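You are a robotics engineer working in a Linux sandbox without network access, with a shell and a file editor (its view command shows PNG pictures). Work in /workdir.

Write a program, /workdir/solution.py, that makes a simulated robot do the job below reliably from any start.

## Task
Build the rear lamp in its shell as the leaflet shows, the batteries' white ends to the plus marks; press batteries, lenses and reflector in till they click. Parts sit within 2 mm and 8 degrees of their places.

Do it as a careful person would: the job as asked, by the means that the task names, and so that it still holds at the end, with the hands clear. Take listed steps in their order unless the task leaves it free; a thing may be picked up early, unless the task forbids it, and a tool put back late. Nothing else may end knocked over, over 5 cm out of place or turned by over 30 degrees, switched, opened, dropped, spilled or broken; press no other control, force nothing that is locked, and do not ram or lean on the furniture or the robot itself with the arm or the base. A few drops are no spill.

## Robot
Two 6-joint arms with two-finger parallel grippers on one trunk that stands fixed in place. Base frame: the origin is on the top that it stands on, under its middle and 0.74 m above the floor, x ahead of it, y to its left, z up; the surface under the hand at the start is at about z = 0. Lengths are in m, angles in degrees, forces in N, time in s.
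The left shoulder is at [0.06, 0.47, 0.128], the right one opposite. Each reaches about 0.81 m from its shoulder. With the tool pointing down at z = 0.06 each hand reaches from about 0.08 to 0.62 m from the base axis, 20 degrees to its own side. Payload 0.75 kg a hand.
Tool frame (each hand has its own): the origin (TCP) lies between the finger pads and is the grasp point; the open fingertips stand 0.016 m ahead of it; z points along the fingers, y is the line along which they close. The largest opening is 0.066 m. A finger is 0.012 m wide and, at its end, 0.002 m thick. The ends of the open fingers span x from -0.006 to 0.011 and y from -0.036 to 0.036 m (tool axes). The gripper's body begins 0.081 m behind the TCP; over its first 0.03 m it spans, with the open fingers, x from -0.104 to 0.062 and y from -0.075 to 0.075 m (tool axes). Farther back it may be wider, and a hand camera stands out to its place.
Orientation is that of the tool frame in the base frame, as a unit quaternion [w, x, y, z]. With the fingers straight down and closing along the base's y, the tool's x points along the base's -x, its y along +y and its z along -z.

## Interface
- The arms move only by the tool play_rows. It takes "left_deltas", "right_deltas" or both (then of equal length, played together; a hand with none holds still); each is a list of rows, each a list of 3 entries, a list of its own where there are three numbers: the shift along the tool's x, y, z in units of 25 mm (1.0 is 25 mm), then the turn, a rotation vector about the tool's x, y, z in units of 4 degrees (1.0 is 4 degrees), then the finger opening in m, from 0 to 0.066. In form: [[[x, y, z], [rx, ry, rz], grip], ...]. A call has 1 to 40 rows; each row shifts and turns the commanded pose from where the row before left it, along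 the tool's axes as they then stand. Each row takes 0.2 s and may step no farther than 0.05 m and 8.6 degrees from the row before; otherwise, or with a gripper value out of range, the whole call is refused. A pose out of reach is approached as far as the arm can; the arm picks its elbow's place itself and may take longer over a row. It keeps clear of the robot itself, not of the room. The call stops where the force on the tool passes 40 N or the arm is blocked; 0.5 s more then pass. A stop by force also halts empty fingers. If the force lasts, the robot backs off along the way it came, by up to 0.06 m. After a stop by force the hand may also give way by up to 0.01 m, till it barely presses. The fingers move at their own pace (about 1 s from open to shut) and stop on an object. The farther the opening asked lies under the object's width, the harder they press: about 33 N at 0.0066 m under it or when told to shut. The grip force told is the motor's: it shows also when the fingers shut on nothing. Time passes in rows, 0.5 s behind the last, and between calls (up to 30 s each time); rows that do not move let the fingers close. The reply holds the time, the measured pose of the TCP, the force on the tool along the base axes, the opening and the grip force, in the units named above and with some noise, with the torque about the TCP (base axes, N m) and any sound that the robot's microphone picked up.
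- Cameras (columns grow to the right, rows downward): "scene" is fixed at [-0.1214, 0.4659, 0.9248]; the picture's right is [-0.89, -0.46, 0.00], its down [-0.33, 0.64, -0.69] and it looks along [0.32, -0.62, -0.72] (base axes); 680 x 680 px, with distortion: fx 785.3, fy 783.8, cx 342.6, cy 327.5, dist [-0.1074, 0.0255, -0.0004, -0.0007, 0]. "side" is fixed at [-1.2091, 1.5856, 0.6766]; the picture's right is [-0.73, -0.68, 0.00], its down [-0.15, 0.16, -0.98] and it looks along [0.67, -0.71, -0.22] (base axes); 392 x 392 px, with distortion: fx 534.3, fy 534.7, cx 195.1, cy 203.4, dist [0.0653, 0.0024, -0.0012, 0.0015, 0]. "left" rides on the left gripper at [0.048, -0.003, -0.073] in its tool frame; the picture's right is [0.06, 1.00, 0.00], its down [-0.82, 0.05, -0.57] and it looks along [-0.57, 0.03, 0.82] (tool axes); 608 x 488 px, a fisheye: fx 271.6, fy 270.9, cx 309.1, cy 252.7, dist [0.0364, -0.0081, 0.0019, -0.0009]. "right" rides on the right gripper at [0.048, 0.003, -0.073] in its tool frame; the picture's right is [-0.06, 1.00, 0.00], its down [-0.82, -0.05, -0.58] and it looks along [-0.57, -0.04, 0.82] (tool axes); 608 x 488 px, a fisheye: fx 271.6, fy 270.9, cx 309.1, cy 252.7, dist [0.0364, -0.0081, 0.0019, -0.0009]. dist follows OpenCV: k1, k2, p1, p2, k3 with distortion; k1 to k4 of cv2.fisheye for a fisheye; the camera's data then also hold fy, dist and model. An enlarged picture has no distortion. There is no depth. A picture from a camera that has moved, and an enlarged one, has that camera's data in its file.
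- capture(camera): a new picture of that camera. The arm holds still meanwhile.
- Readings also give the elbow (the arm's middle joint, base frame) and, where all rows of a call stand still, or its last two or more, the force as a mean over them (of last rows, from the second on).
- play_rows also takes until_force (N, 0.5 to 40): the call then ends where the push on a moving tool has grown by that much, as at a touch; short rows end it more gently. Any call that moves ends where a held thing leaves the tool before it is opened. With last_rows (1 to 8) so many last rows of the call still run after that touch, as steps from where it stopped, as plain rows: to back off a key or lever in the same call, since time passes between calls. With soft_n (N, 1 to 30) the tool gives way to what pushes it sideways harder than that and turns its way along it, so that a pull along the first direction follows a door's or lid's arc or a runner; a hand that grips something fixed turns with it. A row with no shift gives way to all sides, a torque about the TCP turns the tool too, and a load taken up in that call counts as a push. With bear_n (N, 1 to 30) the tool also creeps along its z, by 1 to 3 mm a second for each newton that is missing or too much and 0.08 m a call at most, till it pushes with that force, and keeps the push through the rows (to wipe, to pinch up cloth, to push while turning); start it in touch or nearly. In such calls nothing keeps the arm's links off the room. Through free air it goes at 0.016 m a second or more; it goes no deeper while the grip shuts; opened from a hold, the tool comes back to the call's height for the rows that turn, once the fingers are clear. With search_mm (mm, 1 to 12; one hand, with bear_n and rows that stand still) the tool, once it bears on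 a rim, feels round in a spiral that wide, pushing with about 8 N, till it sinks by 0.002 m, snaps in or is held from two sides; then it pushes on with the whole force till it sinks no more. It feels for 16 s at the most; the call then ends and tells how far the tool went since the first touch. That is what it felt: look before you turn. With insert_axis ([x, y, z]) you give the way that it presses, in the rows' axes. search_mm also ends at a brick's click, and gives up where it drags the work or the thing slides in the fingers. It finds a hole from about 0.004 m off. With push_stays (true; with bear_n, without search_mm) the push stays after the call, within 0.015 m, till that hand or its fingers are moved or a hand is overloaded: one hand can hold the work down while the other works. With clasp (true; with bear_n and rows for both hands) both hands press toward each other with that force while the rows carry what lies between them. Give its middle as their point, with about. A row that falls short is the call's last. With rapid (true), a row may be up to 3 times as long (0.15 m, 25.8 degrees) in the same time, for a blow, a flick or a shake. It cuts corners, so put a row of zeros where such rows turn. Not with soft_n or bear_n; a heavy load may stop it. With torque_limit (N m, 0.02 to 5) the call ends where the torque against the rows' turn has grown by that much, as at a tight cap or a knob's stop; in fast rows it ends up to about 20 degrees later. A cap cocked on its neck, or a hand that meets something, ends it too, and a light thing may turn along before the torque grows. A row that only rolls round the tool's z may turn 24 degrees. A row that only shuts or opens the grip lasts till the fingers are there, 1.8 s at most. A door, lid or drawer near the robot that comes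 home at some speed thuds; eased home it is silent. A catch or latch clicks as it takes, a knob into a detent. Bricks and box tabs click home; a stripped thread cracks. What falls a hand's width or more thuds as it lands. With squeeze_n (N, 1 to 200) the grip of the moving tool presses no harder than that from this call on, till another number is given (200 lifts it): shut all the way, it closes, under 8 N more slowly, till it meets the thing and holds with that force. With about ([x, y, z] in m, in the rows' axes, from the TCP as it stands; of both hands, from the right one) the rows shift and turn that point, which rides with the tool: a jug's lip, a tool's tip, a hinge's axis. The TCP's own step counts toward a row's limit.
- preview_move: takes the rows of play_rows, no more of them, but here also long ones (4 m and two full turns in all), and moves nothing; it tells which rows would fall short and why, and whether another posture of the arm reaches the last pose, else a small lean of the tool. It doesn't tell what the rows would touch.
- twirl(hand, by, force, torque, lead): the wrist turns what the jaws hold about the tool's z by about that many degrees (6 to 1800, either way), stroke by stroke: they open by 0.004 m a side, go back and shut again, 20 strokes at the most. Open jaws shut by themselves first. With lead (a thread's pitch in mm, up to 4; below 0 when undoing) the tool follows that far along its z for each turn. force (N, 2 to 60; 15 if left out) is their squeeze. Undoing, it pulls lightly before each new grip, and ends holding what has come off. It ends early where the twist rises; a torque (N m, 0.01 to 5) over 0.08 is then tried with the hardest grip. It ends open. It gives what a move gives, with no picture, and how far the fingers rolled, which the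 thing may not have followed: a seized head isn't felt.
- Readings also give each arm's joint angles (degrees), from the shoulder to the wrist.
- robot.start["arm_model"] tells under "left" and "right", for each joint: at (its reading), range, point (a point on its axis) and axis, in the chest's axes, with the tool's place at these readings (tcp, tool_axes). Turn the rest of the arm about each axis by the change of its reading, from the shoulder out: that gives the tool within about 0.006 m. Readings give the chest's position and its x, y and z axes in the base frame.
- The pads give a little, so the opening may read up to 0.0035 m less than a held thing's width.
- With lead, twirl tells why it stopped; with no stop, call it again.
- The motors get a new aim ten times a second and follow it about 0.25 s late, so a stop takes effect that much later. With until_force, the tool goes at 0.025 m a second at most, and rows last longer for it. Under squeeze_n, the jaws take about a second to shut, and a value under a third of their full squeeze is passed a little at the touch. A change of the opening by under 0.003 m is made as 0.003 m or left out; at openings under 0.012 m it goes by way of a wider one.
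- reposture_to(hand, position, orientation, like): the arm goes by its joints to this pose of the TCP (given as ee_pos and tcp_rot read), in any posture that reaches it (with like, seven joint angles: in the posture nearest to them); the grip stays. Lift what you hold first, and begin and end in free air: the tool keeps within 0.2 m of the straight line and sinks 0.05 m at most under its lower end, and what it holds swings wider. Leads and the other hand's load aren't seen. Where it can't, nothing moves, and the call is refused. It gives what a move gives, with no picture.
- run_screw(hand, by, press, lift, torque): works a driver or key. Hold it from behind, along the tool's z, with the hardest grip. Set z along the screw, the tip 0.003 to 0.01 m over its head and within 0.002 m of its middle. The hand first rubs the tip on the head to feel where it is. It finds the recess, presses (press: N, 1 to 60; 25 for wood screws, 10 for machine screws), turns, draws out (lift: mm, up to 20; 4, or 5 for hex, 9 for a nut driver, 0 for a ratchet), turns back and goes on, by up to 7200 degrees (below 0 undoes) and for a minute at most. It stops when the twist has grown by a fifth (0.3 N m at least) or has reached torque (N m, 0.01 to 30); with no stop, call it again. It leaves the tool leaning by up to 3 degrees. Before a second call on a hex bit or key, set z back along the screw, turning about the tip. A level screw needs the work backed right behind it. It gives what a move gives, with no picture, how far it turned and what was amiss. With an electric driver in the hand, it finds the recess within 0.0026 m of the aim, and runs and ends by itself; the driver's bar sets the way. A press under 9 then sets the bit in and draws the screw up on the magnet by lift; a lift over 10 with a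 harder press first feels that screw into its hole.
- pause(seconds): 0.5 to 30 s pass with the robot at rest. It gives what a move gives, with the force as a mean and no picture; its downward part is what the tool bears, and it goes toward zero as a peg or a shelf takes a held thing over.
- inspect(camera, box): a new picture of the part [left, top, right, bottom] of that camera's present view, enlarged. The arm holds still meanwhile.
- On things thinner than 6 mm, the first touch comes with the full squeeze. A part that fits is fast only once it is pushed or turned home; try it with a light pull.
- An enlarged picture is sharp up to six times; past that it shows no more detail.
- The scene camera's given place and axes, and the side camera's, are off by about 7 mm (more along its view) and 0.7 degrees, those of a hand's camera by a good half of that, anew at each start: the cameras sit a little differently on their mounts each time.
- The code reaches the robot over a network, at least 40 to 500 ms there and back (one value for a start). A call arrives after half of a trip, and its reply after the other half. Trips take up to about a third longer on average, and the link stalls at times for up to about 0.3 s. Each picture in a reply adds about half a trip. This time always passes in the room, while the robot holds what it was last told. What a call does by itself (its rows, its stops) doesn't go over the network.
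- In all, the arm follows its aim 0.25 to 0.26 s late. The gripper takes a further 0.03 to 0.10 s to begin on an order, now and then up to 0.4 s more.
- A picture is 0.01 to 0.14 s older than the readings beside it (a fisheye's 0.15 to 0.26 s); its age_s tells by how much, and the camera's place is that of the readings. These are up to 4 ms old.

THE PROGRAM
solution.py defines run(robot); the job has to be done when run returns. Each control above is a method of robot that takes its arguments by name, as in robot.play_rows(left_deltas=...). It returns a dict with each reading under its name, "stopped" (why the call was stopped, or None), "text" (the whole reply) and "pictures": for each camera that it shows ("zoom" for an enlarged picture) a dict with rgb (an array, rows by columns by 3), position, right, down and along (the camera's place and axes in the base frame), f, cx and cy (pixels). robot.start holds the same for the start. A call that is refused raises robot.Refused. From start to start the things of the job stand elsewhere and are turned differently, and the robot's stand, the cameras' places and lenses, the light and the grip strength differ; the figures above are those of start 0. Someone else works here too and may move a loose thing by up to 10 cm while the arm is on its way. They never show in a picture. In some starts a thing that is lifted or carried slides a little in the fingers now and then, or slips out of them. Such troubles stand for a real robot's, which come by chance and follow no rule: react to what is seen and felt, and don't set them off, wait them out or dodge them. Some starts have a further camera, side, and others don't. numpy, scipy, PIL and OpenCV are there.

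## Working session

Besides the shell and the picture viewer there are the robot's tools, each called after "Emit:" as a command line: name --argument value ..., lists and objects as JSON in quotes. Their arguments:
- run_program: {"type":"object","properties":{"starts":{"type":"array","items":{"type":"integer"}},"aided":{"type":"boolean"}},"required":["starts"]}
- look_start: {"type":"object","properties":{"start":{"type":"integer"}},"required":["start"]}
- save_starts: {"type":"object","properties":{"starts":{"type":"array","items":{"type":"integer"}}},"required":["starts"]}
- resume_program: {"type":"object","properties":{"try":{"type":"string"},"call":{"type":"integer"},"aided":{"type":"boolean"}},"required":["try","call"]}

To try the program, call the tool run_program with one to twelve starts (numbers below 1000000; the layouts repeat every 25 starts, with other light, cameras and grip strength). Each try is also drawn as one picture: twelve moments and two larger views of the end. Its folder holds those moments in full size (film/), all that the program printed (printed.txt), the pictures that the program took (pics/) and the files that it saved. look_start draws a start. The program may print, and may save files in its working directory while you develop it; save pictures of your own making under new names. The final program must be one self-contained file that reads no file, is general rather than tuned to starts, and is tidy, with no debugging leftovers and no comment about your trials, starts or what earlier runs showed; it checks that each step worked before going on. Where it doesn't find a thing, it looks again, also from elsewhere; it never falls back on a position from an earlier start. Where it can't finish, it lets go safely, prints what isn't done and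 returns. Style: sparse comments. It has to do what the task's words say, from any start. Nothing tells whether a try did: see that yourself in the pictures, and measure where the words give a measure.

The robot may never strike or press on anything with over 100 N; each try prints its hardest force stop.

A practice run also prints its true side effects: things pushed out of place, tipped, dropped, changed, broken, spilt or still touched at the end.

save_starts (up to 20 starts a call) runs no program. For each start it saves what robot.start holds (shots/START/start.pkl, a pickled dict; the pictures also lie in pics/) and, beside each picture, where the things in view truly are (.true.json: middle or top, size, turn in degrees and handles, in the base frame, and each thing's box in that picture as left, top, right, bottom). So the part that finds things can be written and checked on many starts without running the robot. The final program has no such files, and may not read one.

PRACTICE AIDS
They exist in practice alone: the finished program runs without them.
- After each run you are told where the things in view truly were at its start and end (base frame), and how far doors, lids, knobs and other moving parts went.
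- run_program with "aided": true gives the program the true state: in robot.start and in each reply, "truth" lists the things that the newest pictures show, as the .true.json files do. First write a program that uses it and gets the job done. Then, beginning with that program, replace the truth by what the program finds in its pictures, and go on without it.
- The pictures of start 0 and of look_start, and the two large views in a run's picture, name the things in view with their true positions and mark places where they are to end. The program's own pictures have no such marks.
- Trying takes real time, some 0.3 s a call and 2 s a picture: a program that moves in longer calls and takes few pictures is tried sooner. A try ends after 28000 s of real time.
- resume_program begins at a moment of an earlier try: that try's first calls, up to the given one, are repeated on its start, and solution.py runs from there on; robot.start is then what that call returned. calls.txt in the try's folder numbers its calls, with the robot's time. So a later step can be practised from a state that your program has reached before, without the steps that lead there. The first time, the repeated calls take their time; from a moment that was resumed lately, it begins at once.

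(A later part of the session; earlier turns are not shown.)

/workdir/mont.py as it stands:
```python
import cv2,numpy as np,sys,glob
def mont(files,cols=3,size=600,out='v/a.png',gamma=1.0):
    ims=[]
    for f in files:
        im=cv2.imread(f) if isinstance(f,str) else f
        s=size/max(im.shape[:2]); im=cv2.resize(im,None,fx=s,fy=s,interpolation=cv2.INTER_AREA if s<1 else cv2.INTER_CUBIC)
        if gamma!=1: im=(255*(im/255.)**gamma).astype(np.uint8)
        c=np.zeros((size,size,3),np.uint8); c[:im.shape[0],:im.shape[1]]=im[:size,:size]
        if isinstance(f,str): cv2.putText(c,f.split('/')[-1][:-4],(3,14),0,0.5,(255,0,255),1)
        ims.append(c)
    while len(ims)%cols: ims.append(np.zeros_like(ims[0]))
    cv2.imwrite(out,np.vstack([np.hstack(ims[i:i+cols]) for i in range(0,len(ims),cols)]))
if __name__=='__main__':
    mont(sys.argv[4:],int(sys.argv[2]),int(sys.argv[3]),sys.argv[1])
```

```bash
cd /workdir; cat src/h_job.py
```

```text
# ---------------------------------------------------------------- the job

class Job:
    def __init__(self, robot):
        self.robot, self.arm = robot, Arm(robot)
        self.steps = leaflet()
        self.body, self.plan = self.arm.body, Planner(self.arm, self.steps)
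        self.step = self.part = self.grasp = self.held = self.shell = self.white = None

    @property
    def left(self):
        return [step for step in self.steps if not step.sure]

    # ---- the shell

    def overview(self, point, yaw=None):
        self.arm.opening = 66
        self.plan.gaze(point, 290, -5, yaw)
        return self.arm.look(around(point, 135) * (1, 1, 0) + point[2] * Z)

    def sweep(self, wide):
        """Views of the whole bench; a wide sweep takes in more of it, and from other sides."""
        for point in np.r_[SURVEY + (25, -35), OUTSKIRTS] if wide else SURVEY:
            try:
                yield self.overview(np.r_[point, 2], -120 if wide else None)
            except Unreachable:
                pass

    def find_shell(self):
        for view in chain(self.sweep(False), self.sweep(True)):
            guess = spot_shell(view)
            if guess is not None:
                T, score = fit(FIXTURE, view, guess, doubt((4, 4, 12, 3, 3, 3)), [self.arm.fingers()], 6000)
                note('  first', score, apart(T, guess))  #D
                if score > 0.4:
                    T = facing(view, T)
                    self.white = mat_white(view, T)
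                    self.body.first_seen = pose(T[:3, 3] * (1, 1, 0) + 4 * Z, turn(Z, heading(T[:3, 0])))
                    self.body.learn(self.arm.q, inv(view.camera) @ T)
                    return
        raise Trouble('the shell is not to be found')

    def covers(self):
        """What may hide edges in the shell."""
        parts = [(p.kind.shape, self.shell @ inv(self.plan.shell) @ p.T, 0.3) for p in self.plan.fitted]
        if self.part:
            parts.append((self.part.kind.shape, self.arm.grip @ self.held, 1.0))
        return parts + [self.arm.fingers()]

    def shell_view(self):
        return self.arm.look(carry(self.plan.shell, [(42 * x, 81 * y, 5) for x, y in CORNERS]))

    def see_shell(self, spread=2.5, tilt=0.1):
        """Measures the shell from where the camera is now."""
        plan, view = self.plan, self.shell_view()
        self.shell, best = plan.shell, 0
        covers, doubts = self.covers(), doubt((spread, spread, spread, tilt, tilt, 0.4 * spread))
        for wide in (1, 3):
            T, score = fit(FIXTURE, view, plan.shell, wide * doubts, covers, 3000)
            if plan.fixed:
                T, score = fit(SHELL, view, T, doubt((0.6, 0.6, 0, 0, 0, 0.4)), covers, 600)
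            note('  shell', score, untwist(inv(plan.shell) @ T))  #D
            if score > best:
                self.shell, best = T, score
            if best > 0.55:
                break
        if best < (0.43 if plan.fitted else 0.5):
            raise Trouble('the shell is not to be seen')
        if plan.fixed and best > 0.58 and norm(apart(self.shell, plan.shell)[:3]) > 4:
            plan.strayed = inv(self.body.fixture) @ self.shell
            note('TROUBLE', 'strayed')  #D
        return view

    def calibrate(self):
        """Learns the arm's true geometry from views of the shell."""
        arm, body = self.arm, self.body
        for yaw, pitch in (0, 10), (0, -15), (-60, 20), (-100, 0), (50, 25), (90, -15), (140, 10), (190, 0):
            try:
                self.plan.gaze(body.fixture[:3, 3], 170, pitch, yaw)
                view = self.see_shell(*((7, 2.8) if len(body.views) < 4 else (3, 1.2)))
                body.learn(arm.q, inv(view.camera) @ self.shell)
            except Trouble:
                continue
        if len(body.views) < 5:
            raise Trouble('the shell is not to be measured')
        self.plan.fixed = [Box(body.fixture, (x - a, y - b, 0), (x + a, y + b, top), 2) for x, y, a, b, top in BLOCKS]

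    def find_fingers(self):
        """Measures where the fingers are from the camera, whose place is least sure along its view."""
        arm, body, best = self.arm, self.body, 0
        edges, doubts = finger_edges(arm.width), doubt((4, 4, 4, 0.5, 0.5, 0.5))
        for place in (-110, 0, 90), (0, -140, 110), (0, 140, 110):
            self.plan.go(pose(carry(body.fixture, place), hand_down(0)))
            view = arm.look(around(arm.grip[:3, 3] - 15 * arm.grip[:3, 2], 45))
            guesses = [shifted(arm.grip, view.camera[:3, :3] @ d) for d in product((-3, 3), (-3, 3), (-16, -8, 0, 8, 16))]
            T, _ = max((fit(edges, view, guess, doubts, tries=4000) for guess in guesses), key=lambda found: found[1])
            T, score = fit(edges, view, T, doubts / 2)
            note('fingers', score, untwist(inv(arm.grip) @ T))  #D
            if score > best:
                body.fingers, best = inv(view.camera) @ T, score
            if best > 0.85:
                break
        if best < 0.6:
            raise Trouble('the fingers are not to be seen')

    # ---- loose parts

    def scan(self, view, kind, thorough):
        """For each spot in a view where such a part may lie: its strength and the ways that it may lie."""
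        ground = self.body.fixture[2, 3] - 2
        sheet = Sheet(view, ground + kind.level, self.white)
        for part in self.plan.fitted:
            sheet.blank(carry(part.T, part.kind.corners))
        if not thorough:
            sheet.blank(carry(self.plan.shell, list(product((-30, 30), (-69, 69), (0, RIM)))))
        for strength, place, yaw in spots(sheet, kind, thorough):
            if place[0] < self.plan.back - 20 * kind.long:
                ways = recognise(view, kind, kind.rests if thorough else kind.rests[:1], place, yaw, ground, [self.arm.fingers()])
                yield strength * (on_bare_ground(sheet, place) if kind is CUP else 1), ways

    def survey(self, missing=None):
        """Looks over the bench for the parts that are left, and thoroughly for a missing kind."""
        found = []
        for view in self.sweep(missing is not None):
            for kind in {step.kind for step in self.steps if not step.placed}:
                for strength, ways in self.scan(view, kind, kind is missing):
                    found.append(Part(kind, ways[0].T, strength * ways[0].merit))
        self.plan.loose = sift(found)
        for p in self.plan.loose: note('  saw', p.kind.name, p.middle, p.merit)  #D

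    def close_up(self, part, yaw=None, pitch=10):
        self.arm.opening = 66
        self.plan.gaze(part.middle, 160 if part.kind.long else 135, 0 if yaw is None else pitch, yaw)
        return self.arm.look(around(part.middle, max(part.high.max() + 8, 25)))

    def examine(self, guess, thorough):
        """Looks closely for a part, from more sides while it is unclear if and how it lies there."""
        kind, yaw = guess.kind, None
        for _ in range(2 if guess.merit > 0.3 else 1):
            view, yaw = self.close_up(guess, yaw), heading(-self.arm.grip[:3, 0]) + 90
            found = [ways for strength, ways in self.scan(view, kind, thorough)
                     if strength > 0.25 and norm((ways[0].middle - guess.middle)[:2]) < (35 if kind.long else 20)]
            if found:
                break
        ways, yaw = max(found, key=lambda ways: ways[0].merit, default=[])[:3], yaw - 90
        for way in ways:
            way.merit = -oddness(kind, way.T)
        for more in 60, -60, 130, -130, None:
            for way in ways:
                way.T, score = polish(kind, view, way.T, [self.arm.fingers()])
                way.merit += score - 0.47
            ways = by_merit(ways)
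            note('  ways', [(round(float(w.merit), 2), w.T[:3, 2].round(1).tolist()) for w in ways[:3]])  #D
            ways = [way for way in ways if way.merit > max(ways[0].merit, 0) - 0.11]
            if not ways or len(ways) == 1 and ways[0].merit > 0.11 or more is None:
                break
            view = self.close_up(ways[0], yaw + more)
        if ways and ways[0].merit > 0:
            return self.identify(ways[0], view) if kind.colour == 'red' else Part(kind, ways[0].T)

    def identify(self, part, view):
        """Tells the lens from the reflector, and how it lies, by where its front is. A reflector on its front shows none."""
        kind, yaw, ground = part.kind, heading(part.T[:3, 0]), self.body.fixture[2, 3] - 2
        ways = [part.T, part.T @ pose(22 * Z, turn(X, 180))]
        ways += [way.T for way in recognise(view, REFLECTOR, (Y,), part.middle, yaw, ground, [self.arm.fingers()])]
        evidence = np.zeros((len(ways), 2))
        evidence[1, 1] = 0.35
        for more, pitch in (90, 35), (-90, 35), (60, 45), (-120, 45), (None, None):
            for k, T in enumerate(ways):
                evidence[k] += marks(view, fit(kind.shape, view, T, lying_doubt(kind, T, 1.5, 2, 1), [self.arm.fingers()])[0])
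            note('  marks', evidence.T.ravel(), [round(carry(T, kind.middle)[2]) for T in ways])  #D
            way, which = np.unravel_index(evidence.argmax(), evidence.shape)
            if more is None or np.diff(np.sort(evidence, None))[-1] > (1.6 if way else 0.8):
                return Part((LENS, REFLECTOR)[which], ways[way], min(evidence.max(), 1))
            view = self.close_up(part, yaw + more, pitch)

    def find(self, kind):
        plan = self.plan
        for search in range(4):
            if search:
                self.survey(kind if search > 1 else None)
            for guess in by_merit(p for p in plan.loose if p.kind is kind and (p.merit > 0.2 or search > 1)):
                plan.loose = [p for p in plan.loose if p is not guess]
                part = self.examine(guess, search > 1 or kind is not CUP)
                if part:
                    plan.loose = [p for p in plan.loose if part.distance(p.middle) > 2] + [part]
                    if part.kind is kind:
                        return part
        raise Lost(f'the {kind.name} is not to be found')

    # ---- handling

    def see_held(self, covers=()):
        """Measures how the part sits in the fingers."""
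        kind, grip = self.part.kind, self.arm.grip
        view = self.arm.look(carry(grip @ self.held, kind.middle + 1.3 * (kind.corners - kind.middle)))
        covers, best = [self.arm.fingers(), *covers], (grip @ self.held, 0)
        doubts = {wide: doubt((1.2 * wide, 0.3, 1.2 * wide, 0.7, 2.5 * wide, 0.7), inv(self.held)) for wide in (1, 3, 8)}
        for wide in doubts:
            T, score = fit(kind.shape, view, grip @ self.held, doubts[wide], covers, 1500 * wide)
            note('  held', score, apart(inv(grip) @ T, self.held))  #D
            if score > best[1] + 0.04:
                best = T, score
        T, score = slide(kind, view, best, 1.3 * doubts[1], covers)
        if score < 0.35:
            raise Trouble(f'the {kind.name} is not to be seen in the fingers')
        self.held = inv(grip) @ T

    def descend(self, G, slack):
        """Brings the open fingers down round a part."""
        arm = self.arm
        arm.follow(arm.line(shifted(G, 11 * Z)), 6)
        arm.settle(shifted(G, 10 * Z), 1.2)
        arm.follow(arm.line(shifted(G, 0.8 * Z)), 3)
        for _ in range(6):
            miss = apart(G, arm.grip)
            note('  at', miss, arm.force)  #D
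            if abs(miss[:3] * (1, 1, 1.3)).max() < 1 or arm.force[2] > 8:
                break
            arm.nudge(G)
        if arm.grip[2, 3] - G[2, 3] > slack:
            for tip in carry(arm.grip, finger_corners(arm.width, 0).mean(1)):
                self.plan.fixed.append(Box(pose(tip), (-2, -2, -6), (2, 2, 0), 3))
            raise Trouble('something is in the way of the fingers')

    def take(self, part, move, gap):
        arm, kind, hold, width = self.arm, part.kind, move.hold, move.grasp.width
        arm.opening, arm.clicked = width + 14, False
        self.plan.go(self.plan.above(part.T @ hold, 28))
        if kind.press and self.plan.in_shell(part):
            self.see_shell()
        view = arm.look(carry(part.T, kind.middle + 1.2 * (kind.corners - kind.middle)) + around(0 * Z, 6))
        doubts, covers = lying_doubt(kind, part.T, 2, 2, 2), [arm.fingers()]
        T, score = slide(kind, view, fit(kind.shape, view, part.T, doubts, covers, 3000), doubts, covers)
        note('  over', score, apart(T, part.T))  #D
        if score < 0.4:
            raise Trouble(f'the {kind.name} has gone')
        part.T, arm.opening = T, width + gap
        self.descend(T @ hold, min(move.grasp.depth, 3) + 0.1)
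        arm.open(0)
        note('  width', arm.width, arm.reply['right_finger_force'], apart(T @ hold, arm.grip))  #D
        if not -4 < arm.width - width < 1.5:
            raise Trouble(f'the fingers missed the {kind.name}')
        self.plan.loose = [p for p in self.plan.loose if p is not part]
        self.part, self.grasp, self.held = part, move.grasp, inv(arm.grip) @ T
        self.held = pose(R=swing(self.held[:3, :3] @ hold[:3, 1], Y)) @ self.held
        self.held[1, 3] -= carry(self.held, kind.middle)[1]
        if self.stuck():
            self.step.placed = True
            self.let_go()
            raise Fast(f'the {kind.name} holds fast in the shell')
        arm.follow(arm.line(self.plan.above(arm.grip, 25)), 8)
        self.see_held()

    def lower(self, goal, end, push):
        """Leads the grip down to that height over the goal, pushing no harder than that. Gives the height reached."""
        arm, patience = self.arm, 3 if push < 10 else 0
        for _ in range(30):
            off, firm = apart(arm.grip, goal)[:3], arm.force[2] > push
            note('    low', off[2], apart(arm.grip, goal)[[0, 1, 3, 4, 5]], arm.force)  #D
            patience -= firm
            if off[2] < end + 0.4 or patience < 0 or arm.clicked:
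                break
            spared = np.clip(0.4 * off[:2], -0.25, 0.25)
            arm.nudge(shifted(goal, (*spared, off[2] if firm else max(off[2] - 2.5, end - 1))), 1.0)
        return off[2]

    def push(self, goal, end):
        """Presses a part straight down, harder and harder, till it clicks or the grip is at that height over the goal."""
        arm = self.arm
        self.lower(goal, end, 10)
        for force in range(12, 45, 4):
            if arm.clicked or norm(arm.force) > 33.5 or apart(arm.grip, goal)[2] < end + 0.4:
                break
            arm.bear(force)
            note('    bear', force, apart(arm.grip, goal), arm.force)  #D

    def let_go(self):
        arm, kind = self.arm, self.part.kind
        arm.relax()
        self.part = None
        arm.open(self.grasp.width + kind.gap)
        for out in push_over(arm.grip) if abs(arm.grip[2, 1]) > 0.55 else [arm.grip @ pose(-7 * Z)]:
            arm.follow(arm.line(out), 3)
        arm.opening += 8
        arm.follow(arm.line(shifted(out, 16 * Z)), 6)

    def laying(self, T):
        """The grip that lays the held part at T, or as flat there as the hand can lean."""
        kind, middle = self.part.kind, carry(T, self.part.kind.middle)
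        upright = rotvec(swing((T @ inv(self.held))[:3, 2], -Z))
        for share in np.linspace(0, 1, 9):
            leaning = pose(middle, turn(upright, share)) @ pose(-middle) @ T
            G = shifted(leaning, Z * (kind.bottom(T) - kind.bottom(leaning))) @ inv(self.held)
            if angle(G[:3, 2], -Z) < 56 and self.plan.clearance(G) > 3 and self.body.reach(G)[1] > 0:
                return G
        raise Unreachable(f'the {kind.name} cannot be laid down')

    def put_down(self, T):
        part, self.step.placed = self.part, False
        self.doubt_inside(4)
        self.plan.go(self.plan.above(self.laying(T), 14))
        with suppress(Trouble):
            self.see_held()
        self.lower(self.laying(T), -1, 7)
        part.T, part.merit = self.arm.grip @ self.held, 2
        self.plan.loose.append(part)
        self.let_go()

    def free_places(self, part):
        fixture, room = self.body.fixture, norm(part.high - part.low) / 2 + 12
        return [spot for side in ((-70, 0, 0), (0, -130, 0), (30, 130, 0))
                for spot in free_spots(self.overview(carry(fixture, side)), fixture, self.white, min(room, 45))]

    def tip(self, part):
        """Turns a fallen part a quarter toward upright: sets it on its edge, and pushes it over."""
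        roll = 90 * round(heading((part.T[2, 2], part.T[2, 1])) / 90)
        move = self.plan.best_move(part, part.T, fallen_grasp(roll), 52)
        if np.isinf(move.cost):
            raise Unreachable(f'the {part.kind.name} is out of reach')
        places = self.free_places(part) + [np.r_[part.middle[:2], part.kind.bottom(part.T)]]
        T = self.plan.best_edge(part, move.hold, roll, places)
        self.take(part, move, 7)
        self.put_down(T)

    def restage(self, part, goal, direct, gap):
        """Lays a part down where and how it can be taken for its goal, if that beats the direct way."""
        move, after = self.plan.best_stage(part, goal, self.free_places(part))
        note('  restage', move.cost, after)  #D
        if move.cost + 1.5 < direct and after + 0.5 < direct:
            self.take(part, move, gap)
            self.put_down(move.end)
            return True
        if np.isinf(direct):
            raise Trouble(f'the {part.kind.name} is out of reach')

    def recover(self):
        """Frees the hand after a step went wrong. What it still holds goes back to where it lay."""
        arm = self.arm
        for last in False, False, True:
            with suppress(Trouble):
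                arm.relax()
                if self.part and arm.width > self.grasp.width - 6 and not (last or arm.clicked or self.stuck()):
                    arm.follow(self.plan.rise(arm.q, 50), 4)
                    self.put_down(self.part.T)
                    return
                self.part = None
                arm.open(arm.width + 4)
                arm.follow(self.plan.rise(arm.q, 45), 6)
                return

    # ---- fitting

    def engaged(self, seat):
        """Whether the held part is on its way in, not caught on a rim and turned in the fingers."""
        kind = self.part.kind
        self.see_held([(SHELL, self.shell, 0.2)])
        off = carry(self.arm.grip @ self.held, kind.corners) - carry(self.shell @ seat, kind.corners)
        note('  engaged', np.ptp(off, axis=0), off.mean(0))  #D
        level = np.ptp(off[:, 2]) < 3.4 or off[:, 2].max() < kind.entry - 2.5
        return self.arm.clicked or level and np.ptp(off[:, :2], axis=0).max() < 3.4

    def tight(self, seat):
        """Whether the shell comes along when the held part is lifted a little. If so, both are set down again."""
        arm, grip = self.arm, self.arm.grip
        arm.relax()
        arm.follow(arm.line(shifted(arm.grip, 4 * Z)), 2)
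        doubts = doubt((1, 1, 2.5, 1.5, 2.5, 1))
        T, score = fit(SHELL, self.shell_view(), shifted(self.shell, 1.5 * Z), doubts, self.covers(), 4000)
        note('  tight', score, apart(T @ seat, self.shell @ seat))  #D
        fast = arm.clicked or score > 0.45 and apart(T @ seat, self.shell @ seat)[2] > 1.6
        if fast:
            arm.follow(arm.line(shifted(grip, 0.5 * Z)), 2)
        return fast

    def stuck(self):
        """Whether the held part sits in the shell and stays there under a light pull."""
        part = Part(self.part.kind, self.arm.grip @ self.held)
        T = inv(self.shell) @ part.T
        return bool(part.kind.press) and part.kind.bottom(T) < RIM and self.plan.in_shell(part) and self.tight(T)

    def line_up(self, seat):
        """Brings the held part square over its seat, above all else. Gives the grip that seats it."""
        arm, kind = self.arm, self.part.kind
        for _ in range(4):
            self.see_shell()
            self.see_held()
            goal = self.shell @ seat @ inv(self.held)
            if np.isinf(self.plan.costs(goal)[1]):
                raise Trouble(f'the {kind.name} has turned in the fingers')
            off = apart(arm.grip, goal)
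            if norm(off[:2]) < 2.5 and norm(off[3:]) < 3 and off[2] < kind.hover - 3:
                break
            if norm(off[:2]) > 3.5 or norm(off[3:]) > 4:
                arm.settle(shifted(goal, kind.hover * Z), 2.5, 3)
            self.lower(goal, kind.hover - 6, 7)
        return goal

    def insert(self, seat):
        arm, kind = self.arm, self.part.kind
        self.plan.go(shifted(self.plan.shell @ seat, (kind.hover + 2) * Z) @ inv(self.held))
        for bias in (0, 0), (0, 0), (-0.6, 0), (0, -0.8), (0.6, 0), (0, 0.8):
            goal = shifted(self.line_up(seat), (*bias, 0))
            for again in kind is not LENS, kind is not LENS, False:
                if self.lower(goal, kind.entry + 1, 7) > kind.entry + 2 or norm(apart(arm.grip, goal)[:2]) < 1.1 or not again:
                    break
                arm.follow(arm.line(shifted(goal, (kind.entry + 10) * Z)), 4)
            # A deep hold of the reflector ends higher, or a finger would wedge between it and the lens.
            release = np.clip(18.8 - inv(self.held)[2, 3], 3, 5) if kind is REFLECTOR else kind.release
            height = self.lower(goal, max(release, 1), 7)
            if arm.clicked or height < max(kind.entry - 3.5, release + 0.5) and self.engaged(seat):
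                break
            if kind.press and height < kind.entry - 0.5 and self.tight(seat):
                break
            arm.relax()
            arm.follow(arm.line(shifted(goal, kind.hover * Z)), 4)
        else:
            raise Trouble(f'the {kind.name} does not go in')
        goal = shifted(arm.grip, -Z * apart(arm.grip, goal)[2])
        if release < 0:
            self.push(goal, -4)
        else:
            self.lower(goal, release, 7)
        self.let_go()

    def see_fitted(self, kind, seat, yaw=0):
        """The part at or near its seat, or None."""
        self.arm.opening = 66
        self.plan.gaze(carry(self.plan.shell, seat[:3, 3]), 150, 15, yaw)
        view = self.see_shell()
        if not kind.long:
            view = self.arm.look(around(carry(self.shell @ seat, kind.middle), kind.high.max() + 8))
        least, best = 0.45, None
        for wide in (1, 4):
            doubts = lying_doubt(kind, self.shell @ seat, 1.2 * wide, (1 if kind.long else 3) * wide, 2 * wide)
            T, score = fit(kind.shape, view, self.shell @ seat, doubts, self.covers() + [(SHELL, self.shell, 0.2)], 1500 * wide)
            note('  fitted', score, apart(inv(self.shell) @ T, seat), kind.name)  #D
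            if score > least:
                least, best = score + 0.06, Part(kind, self.plan.shell @ inv(self.shell) @ T, score)
        return best

    def seated(self, part, seat, height):
        """Whether a part lies square over its seat, and no higher than that."""
        if part is None:
            return False
        T, kind = inv(self.plan.shell) @ part.T, part.kind
        off = carry(T, kind.middle) - carry(seat, kind.middle)
        askew = angle(T[:3, 2], seat[:3, 2]) if kind.round else norm(apart(T, seat)[3:] * (0.6 if kind is BOARD else 1))
        return norm(off[:2]) < 1.8 and off[2] < height and askew < (4 if kind.long else 9)

    def press(self, part):
        arm, (opening, yaw) = self.arm, part.kind.press
        top = carry(part.T, part.kind.corners)[:, 2].max()
        G = pose((*part.middle[:2], top), self.plan.shell[:3, :3] @ hand_down(yaw))
        arm.opening = opening
        self.plan.go(shifted(G, 14 * Z))
        self.push(G, -10)
        arm.relax()
        arm.follow(arm.line(shifted(arm.grip, 15 * Z)), 5)

    def doubt_inside(self, count):
        """Has the first parts checked again, as long as the lens does not hide them."""
        if not any(step.placed and step.kind is LENS for step in self.steps):
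            for step in self.steps[:count]:
                step.sure = False

    def bring(self, step, part):
        """Takes a part and sets it in its seat, or else lays it down where that can be done."""
        kind, goal = step.kind, self.plan.shell @ step.seat
        if kind.colour == 'red' and part.T[2, 2] < 0.7:
            self.tip(part)
            step.tries -= 1
            return
        move = self.plan.best_move(part, goal, kind.grasps[0], kind.lean)
        note(kind.name, part.middle, 'cost', move.cost, 'tilt', move.hold is not None and angle((part.T @ move.hold)[:3, 2], -Z))  #D
        in_shell = self.plan.in_shell(part)
        gap = kind.gap + 1 if in_shell else 7
        cost = np.inf if in_shell and kind.press else move.cost
        if cost > (5.5 if step.tries > 9 else 7) and self.restage(part, goal, cost, gap):
            step.tries -= 1
            return
        self.take(part, move, gap)
        try:
            self.insert(inv(self.plan.shell) @ move.end)
        finally:
            step.placed, step.sure = True, bool(kind.press and self.arm.clicked)
            self.doubt_inside(4 if in_shell or step is self.steps[5] else kind in (CUP, BUTTON))

    def secure(self, step):
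        """Checks the part in its seat and presses it till it clicks. One that sits wrongly is taken out again."""
        arm, kind, seat = self.arm, step.kind, step.seat
        step.placed, pushes = False, 2
        try:
            for yaw in 0, 70, -70:
                part = self.see_fitted(kind, seat, yaw)
                while kind.press and pushes and not arm.clicked and self.seated(part, seat, 5):
                    self.press(part)
                    part, pushes = self.see_fitted(kind, seat, yaw), pushes - 1
                step.sure = arm.clicked if kind.press else self.seated(part, seat, 2)
                if step.sure or not pushes:
                    break
        finally:
            step.placed = True
        if not step.sure:
            note('TROUBLE', kind.name, 'did not seat')  #D
            step.placed, step.tries = False, step.tries - 1
            try:
                if part:
                    self.bring(step, part)
            except Fast:
                step.sure = not pushes and self.seated(part, seat, 2)
        elif kind is BOARD:
            for later, (_, seat) in zip(self.steps[1:], ON_BOARD):
                later.seat = pose((*carry(inv(self.plan.shell) @ part.T, seat[:3, 3])[:2], later.seat[2, 3]))

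    def build(self):
        park_left(self.robot)
        self.find_shell()
        self.calibrate()
        self.find_fingers()
        self.survey()
        while self.left:
            step = self.step = self.left[0]
            if step.tries < 1:
                raise Trouble(f'the {step.kind.name} cannot be fitted')
            try:
                if step.placed:
                    self.secure(step)
                else:
                    self.bring(step, self.find(step.kind))
            except Lost:
                raise
            except Trouble as trouble:
                note('TROUBLE', trouble)  #D
                print(f'Trying again: {trouble}.')
                step.tries -= 1
                self.recover()

    def withdraw(self):
        self.arm.opening = 66
        self.plan.go(pose(np.r_[MIDDLE - (0, 120), 200], hand_down(0)))


def run(robot):
    job = Job(robot)
    try:
        job.build()
        print('The rear lamp is built.')
    except (Trouble, robot.Refused) as trouble:
        print(f'Stopped: {trouble}. Not fitted: {", ".join(step.kind.name for step in job.left)}.')
        job.recover()
    with suppress(Trouble):
        job.withdraw()
    finish(job)  #D
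```

```bash
cd /workdir; R=runs/056_start134; python3 mont.py v/a.png 4 400 $R/o091.jpg $R/o093.jpg $R/o098.jpg $R/o099.jpg $R/o104.jpg $R/o105.jpg $R/o106.jpg $R/o107.jpg $R/o111.jpg $R/o115.jpg $R/o117.jpg $R/o121.jpg; awk '$1>=70 && $1<=93' $R/log.txt | grep -v "low\|held\| at " | cut -c1-160
```

```text
 70   engaged [0.18 0.06 0.15] [-0.16 -0.17  0.94]
 70    REPLY ['heard: snap'] None
 70   ways []
 72   SLID 12 0.46 0.38
 72   SLID 12 0.42 0.36
 72   SLID 16 0.42 0.42
 78   SLID -28 0.26 0.18
 78   SLID -24 0.28 0.26
 78   SLID -28 0.25 0.18
 78   SLID -24 0.28 0.25
 78   SLID -28 0.24 0.13
 78   SLID -28 0.32 0.16
 78   saw lamp lens [ 409.07 -470.21    9.91] 0.53
 78   saw lamp lens [  88.48 -237.58   13.03] 0.47
 78   saw lamp lens [309.64  44.14  12.82] 0.38
 78   saw lamp lens [301.02 118.71  15.8 ] 0.22
 78   saw lamp lens [244.62  88.2   11.63] 0.16
 78   saw lamp lens [316.14  93.81  13.96] 0.13
 78   saw reflector [ 409.2  -470.19    9.39] 0.53
 78   saw reflector [  88.76 -237.79   14.53] 0.42
 78   saw reflector [315.67  43.99  12.86] 0.40
 78   saw reflector [297.55 118.04  16.41] 0.24
 78   saw reflector [244.6   87.9   12.95] 0.18
 78   saw reflector [313.17 101.13  14.71] 0.12
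 78   saw side lens [ 406.25 -132.12    6.29] 0.60
 78   saw side lens [ 125.87 -116.34    7.1 ] 0.51
 78   saw battery [ 347.07 -372.56    5.92] 0.77
 79   ways [(0.12, [0.1, -1.0, -0.0]), (0.04, [-0.1, 1.0, 0.0])]
 80   ways [(0.38, [0.1, -1.0, 0.0]), (0.16, [-0.1, 1.0, 0.0])]
 80   preview [ 19.86   4.28 127.55   2.57  48.14 -73.56] every row is in reach
 80 battery [ 346.93 -371.82    8.12] cost 0.03 tilt 1.62
 81   over 0.56 [-0.04  0.06 -0.43  0.29  0.02 -0.41]
 81   width 9.20 32.90 [ 0.66  0.29  0.24  0.   -0.1  -0.18]
 83   shell 0.76 [ 0.75  0.67 -0.04 -0.02  0.02  0.  ]
 85   shell 0.77 [ 0.72  0.88  0.05 -0.    0.03  0.  ]
 86    REPLY ['heard: snap'] None
 87   shell 0.81 [ 0.56  0.3  -0.   -0.05  0.12 -0.07]
 87   fitted 0.66 [-0.1   0.38  0.07  0.25 -1.11 -0.27] circuit board
 87   fitted 0.66 [-0.04  0.38  0.03  0.25 -1.9  -0.27] circuit board
 88   shell 0.82 [ 0.53  0.28 -0.09 -0.08  0.12 -0.1 ]
 89   fitted 0.84 [-0.23  0.37  0.29  0.2  -0.17 -0.  ] mirror cup
 89   fitted 0.84 [-0.26  0.37  0.35  0.2  -0.14  0.  ] mirror cup
 90   shell 0.81 [ 0.73  0.6  -0.2  -0.04  0.1  -0.07]
 91   fitted 0.84 [-0.01  0.33  0.46  0.2  -0.11 -0.  ] mirror cup
 91   fitted 0.84 [-0.03  0.33  0.5   0.2  -0.1   0.  ] mirror cup
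 92   shell 0.80 [ 0.66  0.38 -0.03 -0.04  0.1  -0.08]
 93   fitted 0.74 [ 0.18  0.37  0.73  0.22 -0.28 -0.  ] button
 93   fitted 0.74 [ 0.12  0.37  0.89  0.22 -0.32 -0.  ] button
```

View /workdir/v/a.png

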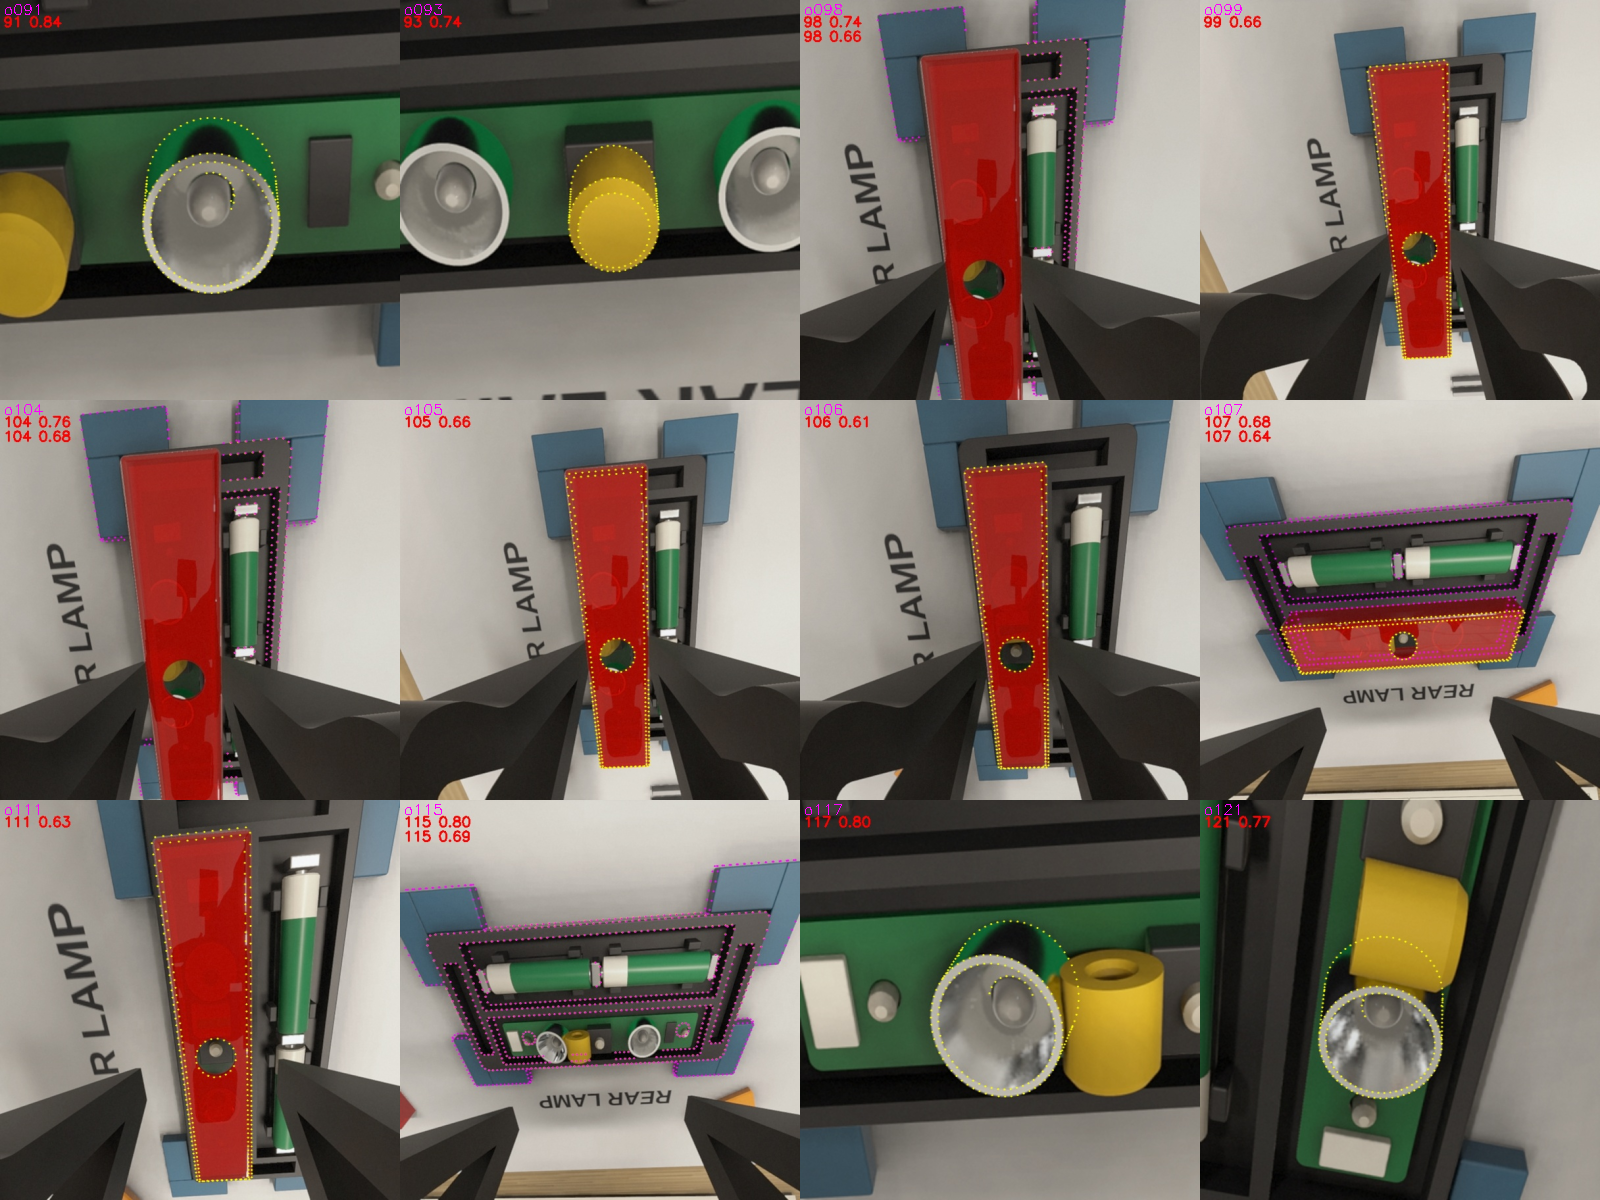

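```bash
cd /workdir; R=runs/056_start134; ls $R/pics | sed -n '185,215p' | tr '\n' ' '; echo; grep -n "" $R/calls.txt | sed -n '1,3p' | cut -c1-200; cat src/c_models.py | sed -n '1,236p' | grep -n "Kind(\|hover\|entry" | cut -c1-200
```

```text
320_zoom.json 320_zoom.png 332_zoom.json 332_zoom.png 335_zoom.json 335_zoom.png 336_zoom.json 336_zoom.png 338_zoom.json 338_zoom.png 339_zoom.json 339_zoom.png 341_zoom.json 341_zoom.png 342_zoom.json 342_zoom.png 344_zoom.json 344_zoom.png 346_zoom.json 346_zoom.png 349_zoom.json 349_zoom.png 357_zoom.json 357_zoom.png 359_zoom.json 359_zoom.png 360_zoom.json 360_zoom.png 361_zoom.json 361_zoom.png 362_zoom.json 
1:1 4.0 s play_rows
2:2 7.6 s play_rows
3:3 7.8 s inspect
162:    entry: float          # how far above its seat it begins to engage
163:    hover: float = 21     # how far above its seat it is clear of all the other parts
196:BOARD = Kind('circuit board', board_shape(), (49, 8.5, 0, 9), 'green', (49, 8), 360, (Z,),
197:             (Grasp(11.8, (0, 90, 180, 270), at(6), 2),), lean=20, entry=7)
198:CUP = Kind('mirror cup', cup_shape(), (7.8, 7.8, 0, 10), None, (7, 7), 15, (Z, X, -Z),
199:           (Grasp(15.6, ANY, at(6.8), 3),), lean=50, entry=7.5)
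200:BUTTON = Kind('button', button_shape(), (5.8, 5.8, 0, 12), 'yellow', (5, 5), 15, (Z, X, -Z),
201:              (Grasp(11.6, ANY, at(7.5), 3),), lean=50, entry=4.5)
202:BATTERY = Kind('battery', battery_shape(), (5.2, 5.2, -22, 22), 'green', (16, 5), 15, (X,),
204:                Grasp(44.3, ANY, END_ON, 2.5, 1.3)), lean=20, entry=8, release=-2, press=(16, 0))
205:LENS = Kind('lamp lens', lens_shape(), (54.5, 11.8, 0, 22), 'red', (54, 12), 180, (Z,),
206:            (Grasp(23.6, (0, 180), at(17), 5), OFF_CENTRE), lean=20, entry=8, hover=31, release=-2, press=(50, 0))
207:REFLECTOR = Kind('reflector', reflector_shape(), (54.5, 11.8, 0, 22), 'red', (54, 12), 180, (Z,),
208:                 (Grasp(23.6, (0, 180), at(18.5), 3), OFF_CENTRE), lean=20, entry=9, hover=31, release=3, press=(50, 0), gap=2.4)
209:SIDE = Kind('side lens', side_lens_shape(), (19.6, 3.2, -11, 11), 'orange', (19, 11), 180, (Y, Z, -Z),
211:            lean=50, entry=8.5, hover=31, release=1.5, press=(14, 90))
```

```bash
cd /workdir; cat src/f_plan.py
```

```text
# ---------------------------------------------------------------- choosing postures and ways

class Box:
    """Something in the way, which the fingers keep room from."""

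    def __init__(self, T, low, high, room):
        self.T, self.low, self.high, self.room = T, np.array(low), np.array(high), room

    @property
    def middle(self):
        return carry(self.T, (self.low + self.high) / 2)

    def distance(self, points):
        out = abs(carry(inv(self.T), points) - (self.low + self.high) / 2) - (self.high - self.low) / 2
        return norm(np.maximum(out, 0), axis=-1) + np.minimum(out.max(-1), 0)


class Part(Box):
    """A part, or what may be one: merit tells how well the pictures bear it out."""

    def __init__(self, kind, T, merit=1.0, room=5):
        super().__init__(T, kind.low, kind.high, room)
        self.kind, self.merit = kind, merit


@dataclass
class Move:
    cost: float = np.inf
    grasp: Grasp = None
    hold: np.ndarray = None  # the grip in the part's frame
    end: np.ndarray = None   # where the part goes


def trunk_gap(G):
    """How far the hand is from the trunk, a foot with a post that leans backward."""
    x, y, z = np.moveaxis(carry(G, OUTLINE), -1, 0)
    return (np.hypot(x + 0.58 * np.maximum(z - 100, 0), y) - np.interp(z, (45, 70, 110), (58, 46, 32))).min(-1)


def push_over(G):
    """Two poses by which a leaning hand pushes a part over: the upper finger comes onto it, and then draws off level."""
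    down = -np.sign(G[2, 1]) * G[:3, 1]
    return shifted(G, 4.5 * down), shifted(G, 4.5 * down + 24 * unit(down * (1, 1, 0)))


class Planner:
    """Keeps the hand clear of the table, the parts, the robot's own posts and the leaflets behind the mat."""

    def __init__(self, arm, steps):
        self.arm, self.body, self.steps = arm, arm.body, steps
        self.fixed, self.loose, self.strayed = [], [], pose()

    @property
    def shell(self):
        return self.body.fixture @ self.strayed

    @property
    def fitted(self):
        return [Part(step.kind, self.shell @ step.seat, room=2) for step in self.steps if step.placed]

    @property
    def likely(self):
        return [part for part in self.loose if part.merit > 0.3]

    def in_shell(self, part):
        return (abs(carry(inv(self.shell), part.middle)[:2]) < (30, 69)).all()

    def clearance(self, G):
        points = carry(G, BULK)
        gaps = [points[..., 2] - 5, norm(points[..., :2] - self.arm.chain.points[0, :2], axis=-1) - 75]
        if self.body.fixture is not None:
            x, y, z = np.moveaxis(carry(inv(self.body.fixture), points), -1, 0)
            gaps[0] = z
            gaps += [np.maximum(z - 30, np.maximum(abs(x) - 30, abs(y) - 70)), 0.9 * (self.back - 30 - points[..., 0]) + 0.45 * z]
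        return np.minimum(np.min(gaps + [part.distance(points) for part in self.likely], axis=(0, -1)), trunk_gap(G))

    @property
    def back(self):
        """Where the leaflets stand."""
        return self.body.fixture[0, 3] + 190

    def costs(self, G):
        """The postures for a stack of grip poses, and how awkward each is."""
        q, room = self.body.reach(G)
        gap = self.clearance(G)
        elbow = q[..., 2] - np.clip(q[..., 2], STRETCHED, FOLDED)
        cost = np.maximum(1 - room / 15, 0) + 2 * np.maximum(1 - gap / 30, 0) ** 2 + (elbow / 15) ** 2
        return q, np.where((room > 2) & (gap > 6), cost, np.inf)

    def outward(self, G):
        """Away from the arm's own base or the trunk: of length one close to them, and nil farther off."""
        base, trunk = (G[:3, 3] - self.arm.chain.points[0]) * (1, 1, 0), G[:3, 3] * (1, 1, 0)
        return unit(base) * ramp(norm(base), 220, 150) + unit(trunk) * ramp(norm(trunk), 170, 110)

    def above(self, G, height):
        return shifted(G, max(height, 0) * Z + 0.8 * max(height - 12, 0) * self.outward(G))

    def rise(self, q, height):
        """The postures from q up to that height. A stretched arm gets there by its shoulder."""
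        G = self.body.grip(q)
        if q[2] > STRETCHED:
            with suppress(Unreachable):
                return self.arm.line(self.above(G, height - G[2, 3]), q)
        return [q - (0, max(height - G[2, 3], 0) / 9, 0, 0, 0, 0)]

    def allows(self, G):
        """Asks the robot whether it can come down to G, with room to spare from its own body."""
        near = shifted(G, -8 * self.outward(G))
        down = self.body.reach(np.array([self.above(near, height) for height in (60, 28, 12, 0)]))[0]
        over = np.linspace(self.arm.q, down[0], 5)[1:-1]
        return max(self.arm.preview(np.r_[over, down]), default=0) <= len(over)

    def way(self, postures):
        """Through these postures by the joints, at an even height."""
        path = np.concatenate([np.linspace(a, b, int(abs(b - a).max() / 4) + 2)[1:] for a, b in zip(postures, postures[1:])])
        G = self.body.grip(path)
        ends = self.body.grip(np.array([postures[0], postures[-1]]))[:, 2, 3]
        G[:, 2, 3] = np.maximum(G[:, 2, 3], np.linspace(*ends, len(path) + 1)[1:])
        lifted, reached = self.body.solve(G, path)
        return list(np.where(reached[:, None], lifted, path)), self.clearance(G).min()

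    def go(self, G):
        """Up, over and down to G."""
        arm = self.arm
        q, room = self.body.reach(G)
        if room < 0 or self.clearance(G) < 0:
            raise Unreachable('out of reach')
        now = arm.grip
        if norm(apart(G, now)[[0, 1, 3, 4, 5]]) < 12 and abs(q - arm.q).max() < 60:
            arm.follow(arm.line(G), 10)
            return
        up, down = self.rise(arm.q, TRAVEL), [q] + self.rise(q, TRAVEL)
        over, gap = self.way([up[-1], down[-1]])
        if gap < min(20, self.clearance(np.array([now, G])).min() - 2):
            hub = self.body.reach(pose(np.r_[MIDDLE, 115], hand_down(0)))[0]
            over = self.way([up[-1], np.r_[hub[:5], up[-1][5]], np.r_[hub[:5], q[5]], down[-1]])[0]
        arm.follow(up + over + down[-2::-1])

    def gaze(self, point, distance, pitch=0, yaw=None):
        """Goes where the camera sees the point from about that far, clear of the fingers."""
        options = np.array(list(product(range(-180, 180, 15), pitch + np.array([0, 15, -15, 30, -30, -45]), (1, 1.25, 1.6))))
        G = np.array([pose(point, hand_down(y, p)) @ pose(-CAMERA - far * distance * turn(Y, -8) @ Z) for y, p, far in options])
        q, cost = self.costs(G)
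        yaws, pitches, far = options.T
        cost += abs(pitches - pitch) / 15 + 10 * (far - 1) + np.where((G[:, 2, 3] < 38) | (q[:, 2] > FOLDED), np.inf, 0)
        cost += abs(q - self.arm.q).max(1) / 200 if yaw is None else abs(wrap(yaws - yaw)) / 30
        if not np.isfinite(cost.min()):
            raise Unreachable('nowhere to look from')
        self.go(G[cost.argmin()])

    def hold_costs(self, part, grasp, lean, taking):
        """The holds of a part where it lies (taking) or where it is to go, and how awkward each is."""
        G = part.T @ grasp.holds
        tips = carry(G, FINGER_TIP[:2])[..., 2].min(-1) - abs(G[..., 2, 1]) * grasp.width / 2
        G[..., 2, 3] += np.maximum(part.kind.bottom(part.T) + 0.7 - tips, 0) * taking
        tilt = np.degrees(np.arccos(np.clip(-G[..., 2, 2], -1, 1)))
        camera_low = -np.degrees(np.arcsin(G[..., 2, 0].clip(-1, 1)))
        able = (tilt < lean + 1) & (abs(G[..., 2, 1]) < 0.42) & (taking | (camera_low < 21))
        cost = np.where(able, (tilt / 30) ** 2 + 8 * abs(G[..., 2, 1]) + grasp.costs, np.inf)
        if able.any():
            cost[able] += self.costs(G[able])[1] + self.costs(shifted(G[able], 35 * Z))[1] / 2
        if able.any() and (taking or lean > 20):
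            cost[able] += self.crowding(part, grasp, G[able])
        return G, cost

    def crowding(self, part, grasp, G):
        """How much the things around a part are in the fingers' way."""
        corners = np.concatenate([finger_corners(grasp.width + gap, back)
                                  for gap, back in ((1, 0), (6, 0), (6, 7), (6, 14), (6, 22))])
        fingers = carry(G, np.r_[corners, (corners + np.roll(corners, 1, 1)) / 2].reshape(-1, 3))
        others = self.fixed + self.likely + [p for p in self.fitted if p.kind is not BOARD]
        if not self.in_shell(part):
            others.append(Box(self.shell, (-29, -68, 0), (29, 68, RIM), 3))
        elif part.kind is CUP and self.steps[0].placed:
            others.append(Box(self.shell @ BOARD_SEAT, (-5.9, -5.9, 0), (5.9, 5.9, 11.6), 6))
        return sum(6 * np.clip(1 - other.distance(fingers).min(-1) / other.room, 0, 2) ** 2
                   for other in others if other is not part and other.distance(part.middle) < 40 + part.high.max())

    def best_move(self, part, goal, grasp, lean, ask=True):
        """The hold that best suits both taking a part and putting it at the goal."""
        G, take = self.hold_costs(part, grasp, 52, True)
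        put = self.hold_costs(Part(part.kind, goal), grasp, lean, False)[1]
        turns = grasp.spins[None] - grasp.spins[:, None]
        cost = np.where((turns % part.kind.fold == 0)[..., None], take[:, None] + put[None], np.inf)
        if part.kind is BOARD:
            cost[1::2] += 0.5
        for _ in range(80):
            a, b, k = np.unravel_index(cost.argmin(), cost.shape)
            if not ask or np.isinf(cost.min()) or self.allows(G[a, k]):
                return Move(cost.min(), grasp, inv(part.T) @ G[a, k], goal @ pose(R=turn(Z, turns[a, b])))
            cost[a, :, k] = np.inf
        return Move()

    def best_stage(self, part, goal, spots):
        """The move that lays a part down so that it can be taken for its goal, and the cost of the move after it."""
        kind, stages, best, least = part.kind, [], (Move(), np.inf), np.inf
        for spot, up in product(spots, kind.rests[:2 if kind.round else 1]):
            for yaw in range(0, 360, 360 if kind.round and up[2] else 20):
                T = resting(kind, up, spot, yaw)
                stages.append((self.best_move(Part(kind, T), goal, kind.grasps[0], kind.lean, False).cost, T))
        for grasp, (after, T) in product(kind.grasps, sorted(stages, key=lambda stage: stage[0])):
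            if after + 2 * grasp.costs.min() < least and after + self.best_move(part, T, grasp, 50, False).cost < least:
                move = self.best_move(part, T, grasp, 50)
                if after + move.cost < least:
                    best, least = (move, after), after + move.cost - 0.1
        return best

    def best_edge(self, part, hold, roll, spots):
        """Where to set a fallen part on its edge, with room for the hand to lean over and draw off; else where to lay it."""
        rolls, places, yaws = zip(*product((roll - 50 * np.sign(roll), roll), spots, range(0, 360, 15)))
        Ts = np.array([resting(part.kind, (Z @ turn(X, r)).round(9), p, yaw) for r, p, yaw in zip(rolls, places, yaws)])
        flanks = np.concatenate([np.linspace((0, 18 * side, 0), (0, 75 * side, -97), 9) for side in (-1, 1)])
        swept, cost = np.r_[part.kind.corners, carry(hold, flanks)], 10.0 * np.equal(rolls, roll)
        others = [p for p in self.fixed + self.likely + [Box(self.shell, (-29, -68, 0), (29, 68, 25), 3)] if p is not part]
        for T in Ts, np.array([push_over(T @ hold)[1] @ inv(hold) for T in Ts]):
            gap = np.min([other.distance(carry(T, swept)) for other in others], axis=(0, 2))
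            cost += self.costs(T @ hold)[1] + 4 * np.maximum(1 - gap / 16, 0) ** 2
        for k in np.argsort(cost)[:12]:
            if np.isfinite(cost[k]) and self.allows(Ts[k] @ hold):
                note('  edge', cost[k], Ts[k][:3, 3], heading(Ts[k][:3, 0]))  #D
                return Ts[k]
        raise Unreachable(f'there is no room to turn the {part.kind.name} over')
```

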